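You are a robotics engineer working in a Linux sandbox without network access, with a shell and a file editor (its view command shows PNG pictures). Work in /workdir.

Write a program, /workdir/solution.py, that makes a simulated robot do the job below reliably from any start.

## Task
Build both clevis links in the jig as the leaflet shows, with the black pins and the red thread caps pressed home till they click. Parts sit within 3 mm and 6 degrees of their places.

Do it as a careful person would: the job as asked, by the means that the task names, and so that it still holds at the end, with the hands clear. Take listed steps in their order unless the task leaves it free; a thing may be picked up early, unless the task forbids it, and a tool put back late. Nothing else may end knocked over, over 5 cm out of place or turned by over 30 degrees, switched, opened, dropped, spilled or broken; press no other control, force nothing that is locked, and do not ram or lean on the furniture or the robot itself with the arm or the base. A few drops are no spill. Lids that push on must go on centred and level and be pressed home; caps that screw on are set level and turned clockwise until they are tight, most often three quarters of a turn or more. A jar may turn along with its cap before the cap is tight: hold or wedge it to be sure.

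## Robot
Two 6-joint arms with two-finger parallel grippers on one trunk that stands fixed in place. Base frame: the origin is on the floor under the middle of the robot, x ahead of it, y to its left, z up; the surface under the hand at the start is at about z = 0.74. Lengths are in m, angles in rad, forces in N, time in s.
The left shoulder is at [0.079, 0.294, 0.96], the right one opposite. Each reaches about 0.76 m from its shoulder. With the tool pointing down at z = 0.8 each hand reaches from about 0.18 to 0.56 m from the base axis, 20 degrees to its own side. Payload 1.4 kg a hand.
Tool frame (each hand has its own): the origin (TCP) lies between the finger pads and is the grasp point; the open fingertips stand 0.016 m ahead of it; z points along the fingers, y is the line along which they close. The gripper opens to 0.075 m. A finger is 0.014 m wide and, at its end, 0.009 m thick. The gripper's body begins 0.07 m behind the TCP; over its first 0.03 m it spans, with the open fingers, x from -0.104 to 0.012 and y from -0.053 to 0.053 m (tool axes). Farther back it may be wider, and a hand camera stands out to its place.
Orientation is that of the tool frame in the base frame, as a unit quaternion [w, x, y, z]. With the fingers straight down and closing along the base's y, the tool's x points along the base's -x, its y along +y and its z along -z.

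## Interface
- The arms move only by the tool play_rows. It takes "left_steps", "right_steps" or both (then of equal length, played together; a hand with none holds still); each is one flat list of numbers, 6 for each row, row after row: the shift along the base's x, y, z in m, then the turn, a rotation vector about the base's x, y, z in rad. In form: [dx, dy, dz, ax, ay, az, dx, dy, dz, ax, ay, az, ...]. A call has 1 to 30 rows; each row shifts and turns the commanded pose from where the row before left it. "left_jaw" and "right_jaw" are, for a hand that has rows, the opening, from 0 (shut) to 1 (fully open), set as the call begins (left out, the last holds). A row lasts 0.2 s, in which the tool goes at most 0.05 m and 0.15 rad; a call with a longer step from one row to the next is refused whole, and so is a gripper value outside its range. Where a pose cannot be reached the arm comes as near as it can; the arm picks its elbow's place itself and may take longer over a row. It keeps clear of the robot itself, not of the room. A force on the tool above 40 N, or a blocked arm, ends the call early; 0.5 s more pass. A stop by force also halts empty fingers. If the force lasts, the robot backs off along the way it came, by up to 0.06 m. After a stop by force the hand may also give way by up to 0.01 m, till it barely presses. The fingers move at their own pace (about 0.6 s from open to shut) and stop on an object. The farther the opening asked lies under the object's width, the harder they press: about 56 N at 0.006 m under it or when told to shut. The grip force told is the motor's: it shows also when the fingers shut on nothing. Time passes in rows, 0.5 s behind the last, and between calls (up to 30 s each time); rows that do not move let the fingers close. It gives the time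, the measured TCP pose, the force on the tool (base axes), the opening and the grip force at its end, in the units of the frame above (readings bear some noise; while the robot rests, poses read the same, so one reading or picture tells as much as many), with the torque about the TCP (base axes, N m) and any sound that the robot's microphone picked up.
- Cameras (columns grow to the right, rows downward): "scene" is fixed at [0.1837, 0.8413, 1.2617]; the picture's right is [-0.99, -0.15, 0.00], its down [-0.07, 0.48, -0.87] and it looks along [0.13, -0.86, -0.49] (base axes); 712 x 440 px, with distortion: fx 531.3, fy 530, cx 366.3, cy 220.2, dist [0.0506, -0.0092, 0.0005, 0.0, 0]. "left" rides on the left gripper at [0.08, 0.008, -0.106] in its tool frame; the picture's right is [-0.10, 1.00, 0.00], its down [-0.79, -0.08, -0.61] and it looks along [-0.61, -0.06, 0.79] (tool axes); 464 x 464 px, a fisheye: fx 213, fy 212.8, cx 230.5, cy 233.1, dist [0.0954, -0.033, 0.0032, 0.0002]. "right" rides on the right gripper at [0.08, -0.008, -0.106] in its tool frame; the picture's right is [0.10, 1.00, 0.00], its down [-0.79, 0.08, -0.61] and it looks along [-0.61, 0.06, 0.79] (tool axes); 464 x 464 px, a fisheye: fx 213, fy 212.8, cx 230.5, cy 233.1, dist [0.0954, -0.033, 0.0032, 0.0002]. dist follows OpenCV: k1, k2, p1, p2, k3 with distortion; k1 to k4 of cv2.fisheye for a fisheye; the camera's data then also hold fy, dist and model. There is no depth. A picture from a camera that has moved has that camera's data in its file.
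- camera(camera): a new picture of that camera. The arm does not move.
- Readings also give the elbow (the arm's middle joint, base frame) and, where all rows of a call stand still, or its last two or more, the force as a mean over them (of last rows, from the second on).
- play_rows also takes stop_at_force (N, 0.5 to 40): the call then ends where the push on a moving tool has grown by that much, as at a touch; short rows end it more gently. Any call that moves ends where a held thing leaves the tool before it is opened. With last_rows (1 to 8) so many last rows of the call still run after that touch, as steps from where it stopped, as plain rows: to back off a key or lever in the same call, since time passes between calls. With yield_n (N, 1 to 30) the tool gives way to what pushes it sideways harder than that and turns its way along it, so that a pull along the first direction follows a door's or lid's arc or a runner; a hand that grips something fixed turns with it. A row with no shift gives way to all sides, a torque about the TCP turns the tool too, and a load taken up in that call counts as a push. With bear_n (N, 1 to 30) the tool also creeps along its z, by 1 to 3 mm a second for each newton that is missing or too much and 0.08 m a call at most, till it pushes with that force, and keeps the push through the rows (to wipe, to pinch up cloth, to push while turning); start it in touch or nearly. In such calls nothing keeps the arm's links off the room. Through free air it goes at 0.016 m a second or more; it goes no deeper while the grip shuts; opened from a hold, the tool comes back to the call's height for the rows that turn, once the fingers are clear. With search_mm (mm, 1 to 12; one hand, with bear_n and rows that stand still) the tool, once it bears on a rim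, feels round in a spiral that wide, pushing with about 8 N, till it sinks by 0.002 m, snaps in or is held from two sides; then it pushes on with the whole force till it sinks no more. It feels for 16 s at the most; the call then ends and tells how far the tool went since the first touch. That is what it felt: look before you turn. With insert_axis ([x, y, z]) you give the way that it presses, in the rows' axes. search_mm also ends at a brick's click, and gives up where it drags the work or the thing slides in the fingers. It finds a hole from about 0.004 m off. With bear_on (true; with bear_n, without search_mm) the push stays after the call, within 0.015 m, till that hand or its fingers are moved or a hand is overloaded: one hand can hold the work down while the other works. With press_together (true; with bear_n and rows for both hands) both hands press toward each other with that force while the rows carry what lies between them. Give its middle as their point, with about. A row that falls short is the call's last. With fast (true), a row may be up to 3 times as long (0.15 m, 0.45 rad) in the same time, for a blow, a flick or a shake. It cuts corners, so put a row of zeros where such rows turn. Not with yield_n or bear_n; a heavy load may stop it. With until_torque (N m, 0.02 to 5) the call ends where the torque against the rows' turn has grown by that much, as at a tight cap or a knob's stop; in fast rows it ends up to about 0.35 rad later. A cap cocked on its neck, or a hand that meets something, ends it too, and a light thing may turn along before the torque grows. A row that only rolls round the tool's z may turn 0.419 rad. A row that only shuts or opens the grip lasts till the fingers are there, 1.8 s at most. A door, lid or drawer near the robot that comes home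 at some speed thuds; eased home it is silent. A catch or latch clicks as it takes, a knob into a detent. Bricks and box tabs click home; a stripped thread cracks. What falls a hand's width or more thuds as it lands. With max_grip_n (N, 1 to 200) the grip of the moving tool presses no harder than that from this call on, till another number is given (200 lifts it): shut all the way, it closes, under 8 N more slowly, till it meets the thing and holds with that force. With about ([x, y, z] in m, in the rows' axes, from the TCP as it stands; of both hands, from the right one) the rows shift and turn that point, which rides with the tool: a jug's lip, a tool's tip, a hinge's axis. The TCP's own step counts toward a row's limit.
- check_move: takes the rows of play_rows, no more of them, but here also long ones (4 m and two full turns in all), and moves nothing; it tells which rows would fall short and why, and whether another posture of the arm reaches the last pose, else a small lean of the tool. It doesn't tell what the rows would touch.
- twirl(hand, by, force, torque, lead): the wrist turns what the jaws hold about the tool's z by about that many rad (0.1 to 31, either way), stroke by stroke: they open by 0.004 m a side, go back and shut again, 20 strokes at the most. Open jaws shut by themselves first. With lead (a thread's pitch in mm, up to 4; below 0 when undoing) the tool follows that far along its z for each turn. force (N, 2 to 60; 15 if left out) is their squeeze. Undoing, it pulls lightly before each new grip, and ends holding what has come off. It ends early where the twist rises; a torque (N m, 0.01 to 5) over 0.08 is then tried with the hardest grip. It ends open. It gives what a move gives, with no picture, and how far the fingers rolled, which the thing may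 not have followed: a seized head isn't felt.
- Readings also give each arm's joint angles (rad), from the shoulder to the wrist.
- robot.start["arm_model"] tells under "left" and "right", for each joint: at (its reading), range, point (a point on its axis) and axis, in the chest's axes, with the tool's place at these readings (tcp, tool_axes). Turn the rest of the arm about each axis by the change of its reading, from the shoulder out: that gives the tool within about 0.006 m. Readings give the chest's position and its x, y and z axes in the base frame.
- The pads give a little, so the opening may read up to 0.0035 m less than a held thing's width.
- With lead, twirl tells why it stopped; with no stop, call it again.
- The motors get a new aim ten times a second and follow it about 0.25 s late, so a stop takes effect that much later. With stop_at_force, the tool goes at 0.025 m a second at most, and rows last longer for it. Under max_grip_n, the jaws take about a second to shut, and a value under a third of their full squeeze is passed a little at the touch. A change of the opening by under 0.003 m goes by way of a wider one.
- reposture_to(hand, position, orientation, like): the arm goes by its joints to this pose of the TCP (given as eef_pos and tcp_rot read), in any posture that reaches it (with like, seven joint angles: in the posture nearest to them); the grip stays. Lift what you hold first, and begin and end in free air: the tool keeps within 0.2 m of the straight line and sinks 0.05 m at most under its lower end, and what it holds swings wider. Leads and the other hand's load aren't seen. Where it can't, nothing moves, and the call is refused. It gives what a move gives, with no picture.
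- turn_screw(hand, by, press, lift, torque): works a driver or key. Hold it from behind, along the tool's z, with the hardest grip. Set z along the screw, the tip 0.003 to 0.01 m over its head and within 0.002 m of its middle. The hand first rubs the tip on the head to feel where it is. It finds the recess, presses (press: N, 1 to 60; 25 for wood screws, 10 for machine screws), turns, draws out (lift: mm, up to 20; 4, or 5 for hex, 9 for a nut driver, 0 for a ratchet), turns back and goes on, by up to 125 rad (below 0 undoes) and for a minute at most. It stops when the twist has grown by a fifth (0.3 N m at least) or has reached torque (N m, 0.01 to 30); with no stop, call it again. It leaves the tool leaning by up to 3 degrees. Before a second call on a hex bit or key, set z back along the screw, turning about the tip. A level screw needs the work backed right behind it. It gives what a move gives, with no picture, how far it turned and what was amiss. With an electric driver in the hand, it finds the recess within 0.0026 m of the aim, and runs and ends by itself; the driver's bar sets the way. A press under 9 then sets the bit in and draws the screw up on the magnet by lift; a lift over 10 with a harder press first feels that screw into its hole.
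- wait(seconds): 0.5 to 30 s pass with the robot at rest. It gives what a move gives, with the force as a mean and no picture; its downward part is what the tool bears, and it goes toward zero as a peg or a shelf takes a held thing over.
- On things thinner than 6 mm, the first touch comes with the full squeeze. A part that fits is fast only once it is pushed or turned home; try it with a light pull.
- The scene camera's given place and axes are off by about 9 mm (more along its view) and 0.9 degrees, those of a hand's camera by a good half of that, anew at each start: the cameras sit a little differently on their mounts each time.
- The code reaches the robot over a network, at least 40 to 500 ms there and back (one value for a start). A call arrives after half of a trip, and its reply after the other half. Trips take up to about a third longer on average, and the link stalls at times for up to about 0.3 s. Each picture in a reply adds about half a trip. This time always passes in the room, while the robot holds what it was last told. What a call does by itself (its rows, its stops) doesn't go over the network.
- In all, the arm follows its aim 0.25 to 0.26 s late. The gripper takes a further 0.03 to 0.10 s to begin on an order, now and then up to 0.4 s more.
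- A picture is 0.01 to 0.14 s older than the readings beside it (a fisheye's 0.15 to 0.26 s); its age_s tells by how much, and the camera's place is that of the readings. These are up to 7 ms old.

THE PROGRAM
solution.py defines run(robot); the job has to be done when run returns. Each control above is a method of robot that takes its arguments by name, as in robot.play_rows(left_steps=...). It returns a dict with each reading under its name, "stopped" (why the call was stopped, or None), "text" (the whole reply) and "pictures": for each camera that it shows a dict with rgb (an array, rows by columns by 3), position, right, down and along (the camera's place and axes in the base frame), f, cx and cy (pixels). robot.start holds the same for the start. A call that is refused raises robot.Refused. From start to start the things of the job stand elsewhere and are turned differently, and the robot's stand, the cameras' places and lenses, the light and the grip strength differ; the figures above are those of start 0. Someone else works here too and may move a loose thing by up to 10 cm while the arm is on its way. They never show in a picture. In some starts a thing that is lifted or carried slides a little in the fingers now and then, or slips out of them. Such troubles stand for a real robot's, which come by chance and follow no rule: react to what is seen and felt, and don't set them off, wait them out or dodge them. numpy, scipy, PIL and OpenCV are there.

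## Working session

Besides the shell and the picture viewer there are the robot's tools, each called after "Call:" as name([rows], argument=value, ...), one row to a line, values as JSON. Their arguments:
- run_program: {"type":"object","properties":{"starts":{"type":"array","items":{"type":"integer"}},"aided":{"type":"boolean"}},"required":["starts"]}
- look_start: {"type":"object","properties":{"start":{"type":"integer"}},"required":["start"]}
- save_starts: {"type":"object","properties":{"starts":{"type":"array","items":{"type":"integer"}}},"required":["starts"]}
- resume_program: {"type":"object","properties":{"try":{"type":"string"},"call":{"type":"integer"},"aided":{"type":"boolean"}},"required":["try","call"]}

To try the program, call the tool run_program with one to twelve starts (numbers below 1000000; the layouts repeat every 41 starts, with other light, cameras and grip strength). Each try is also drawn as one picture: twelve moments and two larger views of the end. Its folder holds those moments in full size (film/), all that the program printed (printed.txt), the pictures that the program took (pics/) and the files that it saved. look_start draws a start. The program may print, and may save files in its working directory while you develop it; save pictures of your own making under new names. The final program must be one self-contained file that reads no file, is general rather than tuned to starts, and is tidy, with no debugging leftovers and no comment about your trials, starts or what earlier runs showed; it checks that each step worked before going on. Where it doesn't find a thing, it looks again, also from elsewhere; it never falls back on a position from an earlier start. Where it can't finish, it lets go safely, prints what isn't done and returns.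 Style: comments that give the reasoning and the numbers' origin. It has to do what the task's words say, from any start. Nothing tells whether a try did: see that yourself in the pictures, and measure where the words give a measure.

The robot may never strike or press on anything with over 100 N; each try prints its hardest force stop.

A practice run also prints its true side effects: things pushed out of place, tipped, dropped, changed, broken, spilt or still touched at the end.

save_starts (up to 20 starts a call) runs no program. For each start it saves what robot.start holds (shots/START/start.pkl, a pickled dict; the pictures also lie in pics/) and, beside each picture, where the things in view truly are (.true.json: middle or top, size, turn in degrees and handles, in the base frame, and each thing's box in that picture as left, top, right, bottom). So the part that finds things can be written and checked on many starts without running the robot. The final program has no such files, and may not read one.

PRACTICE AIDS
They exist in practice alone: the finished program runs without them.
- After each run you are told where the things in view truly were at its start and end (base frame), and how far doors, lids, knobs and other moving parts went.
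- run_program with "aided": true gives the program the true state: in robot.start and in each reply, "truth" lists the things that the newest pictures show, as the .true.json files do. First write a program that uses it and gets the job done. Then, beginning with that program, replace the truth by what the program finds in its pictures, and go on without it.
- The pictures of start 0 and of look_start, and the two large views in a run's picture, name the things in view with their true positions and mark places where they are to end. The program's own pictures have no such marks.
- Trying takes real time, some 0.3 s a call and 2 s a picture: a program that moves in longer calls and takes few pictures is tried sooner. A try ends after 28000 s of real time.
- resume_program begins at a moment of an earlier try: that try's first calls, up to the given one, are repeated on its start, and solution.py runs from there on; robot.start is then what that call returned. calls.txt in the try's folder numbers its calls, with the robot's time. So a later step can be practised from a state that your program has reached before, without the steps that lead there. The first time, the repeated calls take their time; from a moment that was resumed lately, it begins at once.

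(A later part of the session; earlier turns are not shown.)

```bash
cd /workdir && cut -c1-190 runs/013_start8/log.txt
```

```text
   1    2 TEXT [] {"left joints allow a turn about the tool's z of": [2.094, -2.269]}
   2    5 TEXT [] {"right joints allow a turn about the tool's z of": [2.269, -2.094]}
   4    7 TEXT [] {"right joints allow a turn about the tool's z of": [2.094, -2.094]}
   6   11 TEXT [] {"right joints allow a turn about the tool's z of": [3.316, -0.873]}
   8   13 TEXT [] {"right joints allow a turn about the tool's z of": [3.316, -0.873]}
  10   17 TEXT [] {"right joints allow a turn about the tool's z of": [1.92, -2.094]}
  12   20 TEXT [] {"right joints allow a turn about the tool's z of": [0.873, -3.316]}
  14   22 TEXT [] {"right joints allow a turn about the tool's z of": [1.745, -2.443]}
  16   25 TEXT [] {"right joints allow a turn about the tool's z of": [2.269, -2.094]}
  17   28 TEXT [] {"left joints allow a turn about the tool's z of": [2.094, -2.269]}
  19   30 TEXT [] {"left joints allow a turn about the tool's z of": [2.094, -2.094]}
  21   34 TEXT [] {"left joints allow a turn about the tool's z of": [0.873, -3.316]}
  23   36 TEXT [] {"left joints allow a turn about the tool's z of": [0.873, -3.316]}
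  25   40 TEXT [] {"left joints allow a turn about the tool's z of": [2.094, -1.92]}
  27   43 TEXT [] {"left joints allow a turn about the tool's z of": [3.316, -0.873]}
  29   45 TEXT [] {"left joints allow a turn about the tool's z of": [2.443, -1.745]}
  30   45 found ['blue', 'green', 'bush', 'bush', 'bush', 'bush', 'fork', 'fork', 'fork', 'fork', 'pin', 'pin', 'pin', 'pin', 'cap', 'cap', 'cap', 'cap']
  30   45 MOVE ('blue', 'blue', 0) left cost 0.3 [ 0.24 -0.1 0.74] -45/-1/1 direct
  31   78 TEXT [] {"left joints allow a turn about the tool's z of": [2.443, -1.745]}
  32   78 hover [-0.26 -0.03 1.92 0.68 0.77 -0.29] True
  33   80 TEXT [] {"left joints allow a turn about the tool's z of": [2.443, -1.745]}
  33   80 settle [-0.51 -0.03 -0.45 0.13 -0.18 -0.18]
  34   82 TEXT [] {'right_mean force': [0.06, -0.02, 0.16], "left joints allow a turn about the tool's z of": [2.443, -1.745], 'left_mean force': [1.68, -2.75, 0.71]}
  34   82 width 16.60 17.40 [ 0.34 -0. 0.46 -0. -0.03 0. ]
  35   83 TEXT [] {"left joints allow a turn about the tool's z of": [2.443, -1.745]}
  36   83 held [-0.49 -0.28 -0.75 0.56 1.45 -0.16] m0.99 s0.83 l535 [-0.49 -0.4 -0.61 2.29 1.67 -0.13] m0.98 s0.83
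  36   83 carry [0.01] [0]
  37   87 TEXT [] {"left joints allow a turn about the tool's z of": [1.222, -2.967]}
  38   87 held [ 0.04 -0.15 -0.08 0.49 -0.22 -0.09] m0.96 s0.84 l535 [ 0.05 -0.25 -0.17 1.87 -0.42 -0.11] m0.96 s0.84
  38   87 jig m0.96 l1179 [ 0.1 -1.05 0.58 -0.24 -0.03 -0.06] [0.04 0.08 0.09]
  39   89 TEXT [] {"left joints allow a turn about the tool's z of": [1.222, -2.967]}
  40   89 held [ 0.05 0.02 -0.15 0.55 -0.25 0.01] m0.99 s0.83 l535 [ 0.07 -0.14 -0.31 3.11 -0.62 -0.05] m0.99 s0.83
  40   89 jig m0.97 l1176 [-0.81 -1.33 0.57 -0.19 -0.01 -0.2 ] [0.04 0.08 0.09]
  40   89 line_up [ 1.15 0.39 -0.17] [-0.31 0.59 0.14]
  41   91 TEXT [] {"left joints allow a turn about the tool's z of": [1.222, -2.967]}
  42   91 held [ 0.01 0. -0.13 0.32 -0.16 0.02] m0.99 s0.83 l535 [ 0.03 -0.16 -0.26 2.8 -0.51 -0.03] m0.99 s0.83
  42   91 jig m0.96 l1182 [-1.07 -1.76 0.57 -0.22 0.03 -0.15] [0.04 0.08 0.09]
  42   91 line_up [ 0.4 -0.96 0.17] [-0.37 0.33 0.08]
  43   93 TEXT [] {"left joints allow a turn about the tool's z of": [1.222, -2.967]}
  44   93 held [ 0.01 -0.01 0.02 0.34 0.02 -0. ] m1.00 s0.83 l535 [ 0.01 -0.2 0.06 3.01 -0.02 -0.02] m1.00 s0.83
  44   93 jig m0.96 l1185 [-1.19 -1.5 0.55 -0.16 0.02 -0.15] [0.04 0.08 0.09]
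  44   93 line_up [-0.52 0.06 0.21] [-0.1 0.51 0.01]
  45   95 TEXT [] {"left joints allow a turn about the tool's z of": [1.222, -2.967]}
  45   95 go_in 2.30 [-0.45 -0.22 2.48] 
  46   97 TEXT [] {"left joints allow a turn about the tool's z of": [1.222, -2.967]}
  46   97 press 3 [-0.57 0.28 0.18] [-0.04 0.11 -0.06] 
  47   98 TEXT [] {"left joints allow a turn about the tool's z of": [1.222, -2.967]}
  48   98 held [ 0.01 0.15 -0.45 0.15 0.69 0.3 ] m0.99 s0.84 l538 [-0. 0.06 -0.42 1.33 0.87 0.31] m0.99 s0.84
  48   98 jig m0.95 l1200 [-0.28 -1.2 0.57 -0.12 0.03 -0.09] [0.04 0.08 0.08]
  49  100 TEXT [] {'right_mean force': [0.24, -0.1, 0.25], "left joints allow a turn about the tool's z of": [1.222, -2.967], 'left_mean force': [-1.09, 1.21, 0.15]}
  50  102 TEXT [] {"left joints allow a turn about the tool's z of": [1.222, -2.967]}
  51  102 jig m0.88 l1649 [-0.65 -1.32 0.71 -0.18 -0.07 -0.12] [0.04 0.07 0.1 ]
  51  102 SEATED m0.98 [-0.17 -0.26 0.65 0.53 -0.16 -0.22]
  51  102 MOVE ('bush', 'blue', -1) left cost 0.1 [ 0.48 -0.02 0.75] 70/0/-10 direct
  52  109 TEXT [] {"left joints allow a turn about the tool's z of": [0.524, -0.175]}
  53  109 hover [ 1.63 0.06 -0.05 -0.07 -0.02 0. ] True
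  54  112 TEXT [] {"left joints allow a turn about the tool's z of": [0.524, -0.175]}
  54  112 settle [ 0.84 -0.38 -0.38 0.03 0.29 0.11]
  55  113 TEXT [] {'right_mean force': [0.04, -0.01, -0.07], "left joints allow a turn about the tool's z of": [0.524, -0.175], 'left_mean force': [0.02, 0.46, 0.47]}
  55  113 width 18.90 19.60 [ 0.01 -0. 0.39 -0. 0.07 -0. ]
  56  114 TEXT [] {"left joints allow a turn about the tool's z of": [0.524, -0.175]}
  57  114 held [ 2.37 -0.18 0.37 0.08 -0.51 0.01] m0.77 s0.50 l95 [-0.39 -0.66 7.01 1.08 5.72 0.23] m0.57 s0.54
  57  114 carry [0.05] [0]
  58  120 TEXT [] {"left joints allow a turn about the tool's z of": [2.443, -1.745]}
  59  120 held [0.19 0.12 0.13 0.02 0.06 0.04] m0.76 s0.56 l93 [ 0.53 0.19 -0.2 0.12 1.07 0.51] m0.79 s0.57
  59  120 jig m0.90 l1618 [-1.35 -1.34 0.26 -0.03 0.01 -0.32] [0.03 0.06 0.07]
  59  120 base m0.67 l518 [-0.31 -0.01 0.17 0.08 -0.13 -0.44]
  60  121 TEXT [] {"left joints allow a turn about the tool's z of": [2.443, -1.745]}
  61  121 held [-0.06 0.01 -0.11 0.07 0.02 -0.04] m0.65 s0.57 l93 [ 0.94 0.39 1.61 -2.18 16.14 -0.26] m0.62 s0.65
  61  121 jig m0.95 l1482 [-1.07 -0.78 0.34 0.03 -0.04 -0.09] [0.03 0.06 0.07]
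  61  121 base m0.66 l514 [-0.35 0.06 0.25 0.18 -0.18 -0.44]
  61  121 line_up [ 0.97 1.14 -0.86] [-0.02 -0.01 0.03]
  62  123 TEXT [] {"left joints allow a turn about the tool's z of": [2.443, -1.745]}
  63  123 held [ 0.38 0.09 -0.18 0.16 -0.29 0.04] m0.72 s0.61 l95 [ 2.49 0.41 -2. -1.37 5.81 0.12] m0.63 s0.66
  63  123 jig m0.96 l1478 [-0.73 -0.58 0.56 -0.02 -0.07 -0.09] [0.03 0.06 0.07]
  63  123 base m0.65 l494 [-0.31 0.09 0.26 0.25 -0.16 -0.48]
  63  123 line_up [ 0.33 0.29 -0.74] [-0.21 -0.25 0.06]
  64  126 TEXT [] {"left joints allow a turn about the tool's z of": [2.443, -1.745]}
  64  126 go_in 1.60 [-0.6 -0.19 4.84] 
  65  127 TEXT [] {"left joints allow a turn about the tool's z of": [2.443, -1.745]}
  65  127 press 3 [0.09 1.09 3.66] [ 0.07 -0.43 -0.2 ] 
  66  129 TEXT [] {"left joints allow a turn about the tool's z of": [2.443, -1.745]}
  66  129 press 6 [0.01 1.86 3.08] [ 0.03 -0.66 -0.09] 
  67  130 TEXT [] {"left joints allow a turn about the tool's z of": [2.443, -1.745]}
  68  130 held [-0.36 -0.07 -0.22 -0.02 -0.31 -0.01] m0.76 s0.55 l93 [-0.74 -0.15 -0.03 0.03 -2.73 -0.23] m0.76 s0.55
  68  130 jig m0.96 l1475 [-0.4 -0.49 0.42 0. -0.12 -0.06] [0.03 0.06 0.07]
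  68  130 base m0.64 l496 [ 0.33 0.48 0.34 0.34 -0.21 -0.9 ]
  69  132 TEXT [] {'right_mean force': [-0.02, 0.01, -0.08], "left joints allow a turn about the tool's z of": [2.443, -1.745], 'left_mean force': [0.93, -0.63, 0.41]}
  70  134 TEXT [] {"left joints allow a turn about the tool's z of": [2.443, -1.745]}
  71  134 jig m0.94 l1515 [-0.57 -0.54 0.51 -0.05 -0.01 -0.02] [0.03 0.07 0.08]
  71  134 base m0.52 l563 [-0.43 -0.38 0.45 0.29 -0.19 -0.98]
  71  134 SEATED m0.00 [ 0. 0. 0. -0. -0. -0.]
  71  134 MOVE ('fork', 'blue', -1) left cost 0.0 [0.37 0.29 0.75] 100/0/0 direct
  72  140 TEXT [] {"left joints allow a turn about the tool's z of": [3.84, -0.349]}
  73  140 hover [ 1.44 1.97 -0.46 -0.56 0.14 0.06] True
  74  143 TEXT [] {"left joints allow a turn about the tool's z of": [3.84, -0.349]}
  74  143 settle [ 0.92 0.34 -0.66 -0. -0.08 0.07]
  75  144 TEXT [] {'right_mean force': [0.13, -0.09, 0.23], "left joints allow a turn about the tool's z of": [3.84, -0.349], 'left_mean force': [0.91, 0.1, 0.79]}
  75  144 width 23.60 24.60 [-0.19 -0. 0.65 0. 0.02 -0. ]
  76  146 TEXT [] {"left joints allow a turn about the tool's z of": [3.84, -0.349]}
  77  146 held [ 0.34 -0.3 0.08 0.5 -0.48 -0.44] m0.84 s0.48 l406 [ 0.34 -0.31 0.08 0.55 -0.51 -0.45] m0.84 s0.48
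  77  146 carry [0.01] [0]
  78  153 TEXT [] {"left joints allow a turn about the tool's z of": [1.396, -2.793]}
  79  154 TEXT [] {"left joints allow a turn about the tool's z of": [1.396, -2.793]}
  80  154 held [-1.1 -0.07 0.49 0.27 -0.61 0.01] m0.78 s0.59 l401 [-0.24 0.03 0.46 0.01 2.5 0.28] m0.75 s0.61
  80  154 jig m0.95 l912 [-0.84 -2.14 1.04 -0.12 0.17 -0.24] [0.09 0.07 0.15]
  81  156 TEXT [] {"left joints allow a turn about the tool's z of": [1.396, -2.793]}
  82  156 held [-0.19 0. 0.38 0.03 -0.39 0.06] m0.80 s0.60 l393 [-0.37 -0.01 0.83 0.04 -0.52 0.13] m0.79 s0.60
  82  156 jig m0.95 l909 [-0.6 -1.18 0.48 -0.12 0.08 -0.12] [0.08 0.07 0.14]
  82  156 line_up [ 0.24 -1.24 -1.75] [-0.46 0.29 0.11]
  83  158 TEXT [] {"left joints allow a turn about the tool's z of": [1.396, -2.793]}
  84  158 held [-0.09 -0.04 0.26 0.1 -0.07 -0. ] m0.81 s0.61 l392 [-0.29 -0.07 0.75 0.21 0.05 0. ] m0.80 s0.61
  84  158 jig m0.98 l913 [-0.73 -1.47 0.86 -0.05 0.13 -0.05] [0.08 0.07 0.14]
  84  158 line_up [ 0.91 0.13 -1.34] [-0.2 0.24 0.04]
  85  160 TEXT [] {"left joints allow a turn about the tool's z of": [1.396, -2.793]}
  86  160 held [-0.05 -0. 0.13 0.02 -0.02 0.05] m0.80 s0.62 l392 [-0.14 -0.02 0.36 0.08 0.03 0.09] m0.79 s0.62
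  86  160 jig m0.95 l917 [-0.44 -1.13 0.86 -0.09 0.14 -0.18] [0.09 0.08 0.15]
  86  160 line_up [1.23 0.24 0.75] [-0.25 0.18 -0.03]
  87  163 TEXT [] {"left joints allow a turn about the tool's z of": [1.396, -2.793]}
  87  163 slide 24 [24.17 0.6 -0.91] [-0.01 0.06 -0.03]
  88  163 held [-0.09 0.03 0.24 -0.1 0.11 0.12] m0.71 s0.53 l391 [ -4.81 -0.46 1.26 1.97 -20.48 -1.74] m0.84 s0.58
  88  163 jig m0.96 l887 [ 0.48 -0.23 1.15 -0.06 0.06 -0.01] [0.08 0.08 0.13]
  88  163 seen [25.29 -0.5 -1.46]
  89  166 TEXT [] {"left joints allow a turn about the tool's z of": [1.222, -2.793]}
  89  166 slide 10 [10.06 0.28 -1.46] [-0.08 0.01 -0. ]
  90  166 held [-0.49 0.08 0.51 -0.57 -0.6 0.05] m0.72 s0.48 l389 [-2.13 -0.53 1.7 1.03 -6.64 -3.75] m0.66 s0.50
  90  166 jig m0.96 l871 [ 0.57 -0.9 1.05 -0.13 -0.06 0.05] [0.06 0.08 0.11]
  90  166 seen [ 9.93 0.2 -2.04]
  91  169 TEXT [] {"left joints allow a turn about the tool's z of": [1.222, -2.793]}
  91  169 slide -3 [-0.64 0.13 -2.17] [-0.3 -0.3 -0.13]
  92  169 held [-0.1 -0.04 0.02 -0.19 0.08 -0.26] m0.69 s0.44 l391 [ -3.95 -0.58 2.12 1.67 -10.53 -2.13] m0.63 s0.45
  92  169 jig m0.96 l925 [ 0.48 -0.21 1.17 0.08 0.03 0.04] [0.06 0.08 0.1 ]
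  92  169 seen [ 0.11 0.2 -2.03]
  93  170 TEXT [] {"left joints allow a turn about the tool's z of": [1.222, -2.793]}
  94  172 TEXT [] {'right_mean force': [-0.04, -0.09, 0.34], "left joints allow a turn about the tool's z of": [1.222, -2.793], 'left_mean force': [1.2, -1.05, -0.46]}
  95  173 TEXT [] {"left joints allow a turn about the tool's z of": [1.222, -2.793]}
  96  173 jig m0.91 l1146 [-0.04 -0.74 1.14 -0.05 0. -0.08] [0.06 0.08 0.12]
  96  173 SEATED m0.76 [-0.84 0.07 -1.63 -0.22 -0.06 0.68]
  96  173 MOVE ('pin', 'blue', -1) left cost 0.0 [0.48 0.1 0.76] 30/0/0 direct
  97  179 TEXT [] {"left joints allow a turn about the tool's z of": [2.967, -1.047]}
  98  179 hover [ 0.16 1.09 -0.22 0. 0.1 0. ] True
  99  182 TEXT [] {"left joints allow a turn about the tool's z of": [2.967, -1.047]}
  99  182 settle [-0.37 -0.91 -1.17 -0.18 0.56 -0.2 ]
 100  183 TEXT [] {"left joints allow a turn about the tool's z of": [2.967, -1.047]}
 100  183 settle [ 0.5 -0.12 -1.3 -0.07 0.13 0.25]
 101  184 TEXT [] {"left joints allow a turn about the tool's z of": [2.967, -1.047]}
 101  184 settle [-1. -0.08 -0.99 -0.07 0.13 -0.08]
 102  186 TEXT [] {"left joints allow a turn about the tool's z of": [2.967, -1.047]}
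 103  187 TEXT [] {'right_mean force': [0.07, 0.27, 0.17], "left joints allow a turn about the tool's z of": [2.967, -1.047], 'left_mean force': [-0.97, 0.26, -0.15]}
 103  187 width 16.10 18.00 [-0.67 -0. -2.01 0. 0.04 0. ]
 104  188 TEXT [] {"left joints allow a turn about the tool's z of": [2.967, -1.047]}
 105  188 held [-0.17 -0.52 0.26 1.55 -0.13 0.05] m1.00 s0.74 l104 [-0.5 -0.58 0.8 1.72 -0.04 0.38] m1.00 s0.74
 105  188 carry [0.03] [0]
 106  193 TEXT [] {"left joints allow a turn about the tool's z of": [1.745, -2.443]}
 107  193 held [-0.12 -0.02 0.02 0.2 -0.51 -0.01] m0.97 s0.62 l104 [-0.03 -0.01 -0.22 0.27 -0.88 -0.01] m0.98 s0.63
 107  193 jig m0.94 l1239 [ 0.2 -0.97 -0.24 -0.19 0.09 -0.1 ] [0.03 0.08 0.1 ]
 107  193 base m0.66 l217 [-1.28 0.37 -0.02 -0.01 0.01 -0.45]
 108  195 TEXT [] {"left joints allow a turn about the tool's z of": [1.745, -2.443]}
 109  195 held [-0.05 -0.04 -0.04 0.14 -0.34 -0.02] m0.96 s0.64 l104 [ 0.04 -0.04 -0.26 0.23 -0.61 -0.08] m0.97 s0.64
 109  195 jig m0.94 l1252 [ 0.01 -0.88 0.14 -0.17 0.13 -0.09] [0.03 0.08 0.1 ]
 109  195 base m0.69 l200 [-1.87 0.09 -0.03 -0.01 -0.01 -0.32]
 109  195 line_up [0.43 0.47 0.86] [-0.42 -0.06 -0.26]
 110  198 TEXT [] {"left joints allow a turn about the tool's z of": [1.745, -2.443]}
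 110  198 go_in 22.70 [ 0.13 0.36 22.93] 
 111  200 TEXT [] {"left joints allow a turn about the tool's z of": [1.745, -2.443]}
 111  200 go_in 15 [ 0.58 -0.01 15.54] 
 112  202 TEXT [] {"left joints allow a turn about the tool's z of": [1.745, -2.443]}
 112  202 go_in 5 [ 1. -0.03 5.56] 
 113  204 TEXT [] {"left joints allow a turn about the tool's z of": [1.745, -2.443]}
 113  204 press 5 [0.99 0.21 1.45] [-0.36 0.27 0.25] 
 114  206 TEXT [] {"left joints allow a turn about the tool's z of": [1.745, -2.443]}
 114  206 press 10 [ 1.89 -0.53 0.93] [-0.3 0.37 0.15] 
 115  207 TEXT [] {"left joints allow a turn about the tool's z of": [1.745, -2.443]}
 115  207 press 15 [ 2.04 -0.9 0.62] [-0.43 0.58 -0.01] 
 116  209 TEXT [] {"left joints allow a turn about the tool's z of": [1.745, -2.443]}
 116  209 press 20 [ 1.9 -1.12 -0. ] [-0.59 0.95 0.14] 
 117  211 TEXT [] {"left joints allow a turn about the tool's z of": [1.745, -2.443]}
 117  211 press 25 [ 2.38 -1.8 -0.51] [-0.5 0.89 0.05] 
 118  213 TEXT [] {"left joints allow a turn about the tool's z of": [1.745, -2.443]}
 118  213 press 30 [ 0.77 -3.07 -2.19] [-0.72 1.16 -0.01] 
 119  214 TEXT [] {"left joints allow a turn about the tool's z of": [1.745, -2.443]}
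 120  214 held [-0.04 0.04 -0.11 -0.06 -0.2 -0.02] m0.75 s0.49 l104 [-2.61 0.67 1.07 -2.1 -6.81 0.06] m0.69 s0.58
 120  214 jig m0.95 l1166 [ 0.71 -0.32 -0.26 -0.22 -0.11 0.05] [0.03 0.07 0.08]
 120  214 base m0.86 l74 [-0.27 0.69 0.01 -0.05 -0.01 -1.09]
 121  216 TEXT [] {'right_mean force': [-0.08, -0.01, 0.08], "left joints allow a turn about the tool's z of": [1.745, -2.443], 'left_mean force': [1.74, -1.86, 1.89]}
 122  218 TEXT [] {"left joints allow a turn about the tool's z of": [1.745, -2.443]}
 123  218 jig m0.95 l1271 [ 0.42 -0.12 0.43 -0.09 0.06 0.12] [0.03 0.07 0.09]
 123  218 base m0.69 l220 [-1.47 -0.13 -0.03 -0.02 -0.06 -1.29]
 123  218 SEATED m0.99 [ 0.19 0.09 -0.2 -0.16 0.05 -0.02]
 123  218 MOVE ('cap', 'blue', -1) right cost 1.9 [ 0.44 -0.16 0.76] -4/0/12 direct
 124  223 TEXT [] {"left joints allow a turn about the tool's z of": [2.094, -2.269]}
 125  226 TEXT [] {"right joints allow a turn about the tool's z of": [1.571, -2.618]}
 126  226 hover [-2.28 2.02 -0.17 -0. 0.21 0.57] True
 127  228 TEXT [] {"right joints allow a turn about the tool's z of": [1.571, -2.618]}
 127  228 settle [ 0.1 0.52 0.38 0.11 -0. -0.03]
 128  230 TEXT [] {"right joints allow a turn about the tool's z of": [1.571, -2.618], 'right_mean force': [0.36, 0.43, 0.57], 'left_mean force': [0.52, -0.17, -0.15]}
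 128  230 width 15.20 16.30 [-0.15 0. -0.35 -0. 0.01 0. ]
 129  231 TEXT [] {"right joints allow a turn about the tool's z of": [1.571, -2.618]}
 130  231 held [ 0.51 0.1 0.63 -0.01 0.48 0.1 ] m0.91 s0.65 l32 [ 0.23 0.29 1.04 -0.3 4.49 -0.42] m1.00 s0.66
 130  231 carry [inf] [0]
 131  236 TEXT [] {"right joints allow a turn about the tool's z of": [2.967, -1.222]}
 132  236 held [ 0.2 0.04 0.11 -0.01 0.09 0.04] m1.00 s0.69 l32 [ 0.32 0.07 0. -0.07 0.5 0.18] m1.00 s0.69
 132  236 jig m0.99 l380 [-4.18 1.8 1.38 0.39 0.69 0.07] [0.3 0.28 0.36]
 132  236 base m0.00 l0 [-1.47 -0.12 -0.03 -0.02 -0.06 -1.29]
 133  238 TEXT [] {"right joints allow a turn about the tool's z of": [2.793, -1.222]}
 134  238 held [ 0.19 -0.2 0.26 0.1 0.2 0.19] m1.00 s0.68 l29 [ 0.04 -0.46 0.57 0.65 1.12 0.74] m1.00 s0.70
 134  238 jig m1.00 l404 [-2.28 1.48 1.52 0.2 0.33 0.15] [0.25 0.24 0.31]
 134  238 base m0.00 l0 [-1.47 -0.12 -0.03 -0.02 -0.06 -1.29]
 134  238 line_up [0.59 0.04 0.24] [-0.32 -0.2 0.07]
 135  241 TEXT [] {"right joints allow a turn about the tool's z of": [2.793, -1.222]}
 135  241 go_in 14 [ 0.07 -1.11 23.19] 
 136  241 held [ 0. -0.1 0.21 -0.02 0.11 -0.24] m1.00 s0.70 l32 [-0.42 -0.08 0.86 -0.09 0.2 -1.15] m1.00 s0.70
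 136  241 jig m1.00 l408 [-2.31 1.79 1.61 0.33 0.26 0.21] [0.24 0.23 0.31]
 136  241 base m0.00 l0 [-1.47 -0.12 -0.03 -0.02 -0.06 -1.29]
 136  241 blocked [ 0.13 -1.13 23.47]
 137  243 TEXT [] {"right joints allow a turn about the tool's z of": [2.793, -1.222]}
 138  244 TEXT [] {"right joints allow a turn about the tool's z of": [2.967, -1.222]}
 139  244 held [-0.07 -0.14 -0.14 0.07 -0.17 0.14] m0.91 s0.68 l32 [-0.12 -0.25 -0.1 0.45 -1.58 0.7 ] m1.00 s0.70
 139  244 jig m0.98 l393 [-0.73 0.57 1.03 0.21 0.35 -0.06] [0.25 0.24 0.32]
 139  244 base m0.00 l0 [-1.47 -0.12 -0.03 -0.02 -0.06 -1.29]
 139  244 line_up [ 0.7 -2.47 1.41] [-0.17 0.32 -0.25]
 140  246 TEXT [] {"right joints allow a turn about the tool's z of": [2.967, -1.222]}
 141  246 held [-0.01 0.03 0.33 -0.05 0.28 -0.19] m1.00 s0.67 l32 [-0.16 0.1 0.56 -0.24 2.58 -0.72] m1.00 s0.68
 141  246 jig m0.98 l405 [-0.35 -0.01 1.28 0.22 0.35 -0.11] [0.25 0.24 0.31]
 141  246 base m0.00 l0 [-1.47 -0.12 -0.03 -0.02 -0.06 -1.29]
 141  246 line_up [ 0.37 -0.02 -0.61] [-0.15 0.05 0.47]
 142  248 TEXT [] {"right joints allow a turn about the tool's z of": [2.793, -1.396]}
 142  248 go_in 14 [-0.09 -1.73 21.34] 
 143  248 held [-0.13 0. 0.12 -0.05 0.1 -0.25] m1.00 s0.67 l32 [-0.49 0.05 0.62 -0.23 0.22 -1.06] m1.00 s0.67
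 143  248 jig m1.00 l416 [-2.02 1.89 1.17 0.21 0.27 0.09] [0.24 0.23 0.31]
 143  248 base m0.00 l0 [-1.47 -0.12 -0.03 -0.02 -0.06 -1.29]
 143  248 blocked [-0.06 -0.42 23.15]
 144  250 TEXT [] {"right joints allow a turn about the tool's z of": [2.793, -1.222]}
 145  251 TEXT [] {"right joints allow a turn about the tool's z of": [2.793, -1.222]}
 146  251 held [-0.05 -0.04 0.11 -0.04 0.02 -0.25] m1.00 s0.67 l32 [-0.38 -0.01 0.61 -0.11 -0.34 -0.97] m1.00 s0.67
 146  251 jig m0.98 l405 [-0.39 0.22 1.49 0.19 0.4 -0.02] [0.24 0.23 0.31]
 146  251 base m0.00 l0 [-1.47 -0.12 -0.03 -0.02 -0.06 -1.29]
 146  251 line_up [ 0.83 -1.8 -0.59] [-0.32 -0.03 0.27]
 147  253 TEXT [] {"right joints allow a turn about the tool's z of": [2.793, -1.222]}
 148  253 held [-0.03 -0.04 0.07 0.02 0.02 0.04] m1.00 s0.71 l32 [-0.22 -0.06 0.35 0.11 -0.14 0.15] m1.00 s0.71
 148  253 jig m1.00 l416 [-0.5 -0.13 0.92 0.13 0.46 -0.03] [0.25 0.24 0.31]
 148  253 base m0.00 l0 [-1.47 -0.12 -0.03 -0.02 -0.06 -1.29]
 148  253 line_up [ 0.32 1.24 -0.26] [-0.06 -0.35 0.19]
 149  254 TEXT [] {"right joints allow a turn about the tool's z of": [2.793, -1.222]}
 150  254 held [-0.04 0. -0.08 -0.04 -0.25 -0.19] m0.92 s0.68 l32 [-0.1 0.08 -0.03 -0.25 -2.41 -1.3 ] m0.91 s0.68
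 150  254 jig m1.00 l410 [-0.64 0.25 1.26 0.23 0.4 0.01] [0.24 0.23 0.31]
 150  254 base m0.00 l0 [-1.47 -0.12 -0.03 -0.02 -0.06 -1.29]
 150  254 line_up [ 0.12 -1.11 0.21] [ 0.28 0.21 -0.08]
 151  256 TEXT [] {"right joints allow a turn about the tool's z of": [2.793, -1.222]}
 152  256 held [-0.06 0.03 0.07 -0.03 -0.04 -0.1 ] m1.00 s0.69 l32 [-0.32 0.08 0.47 -0.19 -0.4 -0.5 ] m1.00 s0.69
 152  256 jig m1.00 l426 [-1.2 0.22 1.06 0.14 0.42 -0.04] [0.24 0.23 0.3 ]
 152  256 base m0.00 l0 [-1.47 -0.12 -0.03 -0.02 -0.06 -1.29]
 152  256 line_up [-0.79 1.22 -1.22] [ 0.4 -0.13 0.03]
 153  259 TEXT [] {"right joints allow a turn about the tool's z of": [2.793, -1.396]}
 153  259 go_in 14 [-2.19 0.86 14.47] 
 154  260 TEXT [] {"right joints allow a turn about the tool's z of": [2.793, -1.396]}
 154  260 go_in 15 [-1.09 0.48 14.38] 
 155  262 TEXT [] {"right joints allow a turn about the tool's z of": [2.793, -1.396]}
 155  262 go_in 5 [-1.38 0.16 5.31] 
 156  264 TEXT ['heard: snap'] {"right joints allow a turn about the tool's z of": [2.793, -1.396], 'heard': 'snap'}
 156  264 press 5 [-3.08 0.33 1.84] [ 0.17 0.55 -0.29] 
 157  266 TEXT [] {"right joints allow a turn about the tool's z of": [2.793, -1.396]}
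 157  266 press 10 [-3.73 0.73 0.24] [ 0.44 0.19 -0.27] 
 158  268 TEXT ['heard: pop', 'stops so far: 1', 'stopped in row 6 (right hand): the arm was blocked; the commanded pose is now the measured one'] {'stops so far': 1, 'stopped in row 6 (righ
 158  268 press self.follow(np.linspace(start, q + self.lead(q, force, point), rows + 1)[1:], learn=0) ~~~~~~~~~~~^^^^^^^^^^^^^^^^^^^^^^^^^^^^^^^^^^^^^^^^^^^^^^^^^^^^^^^^^^^^^^^^^^^^^^^^^^^ 
```

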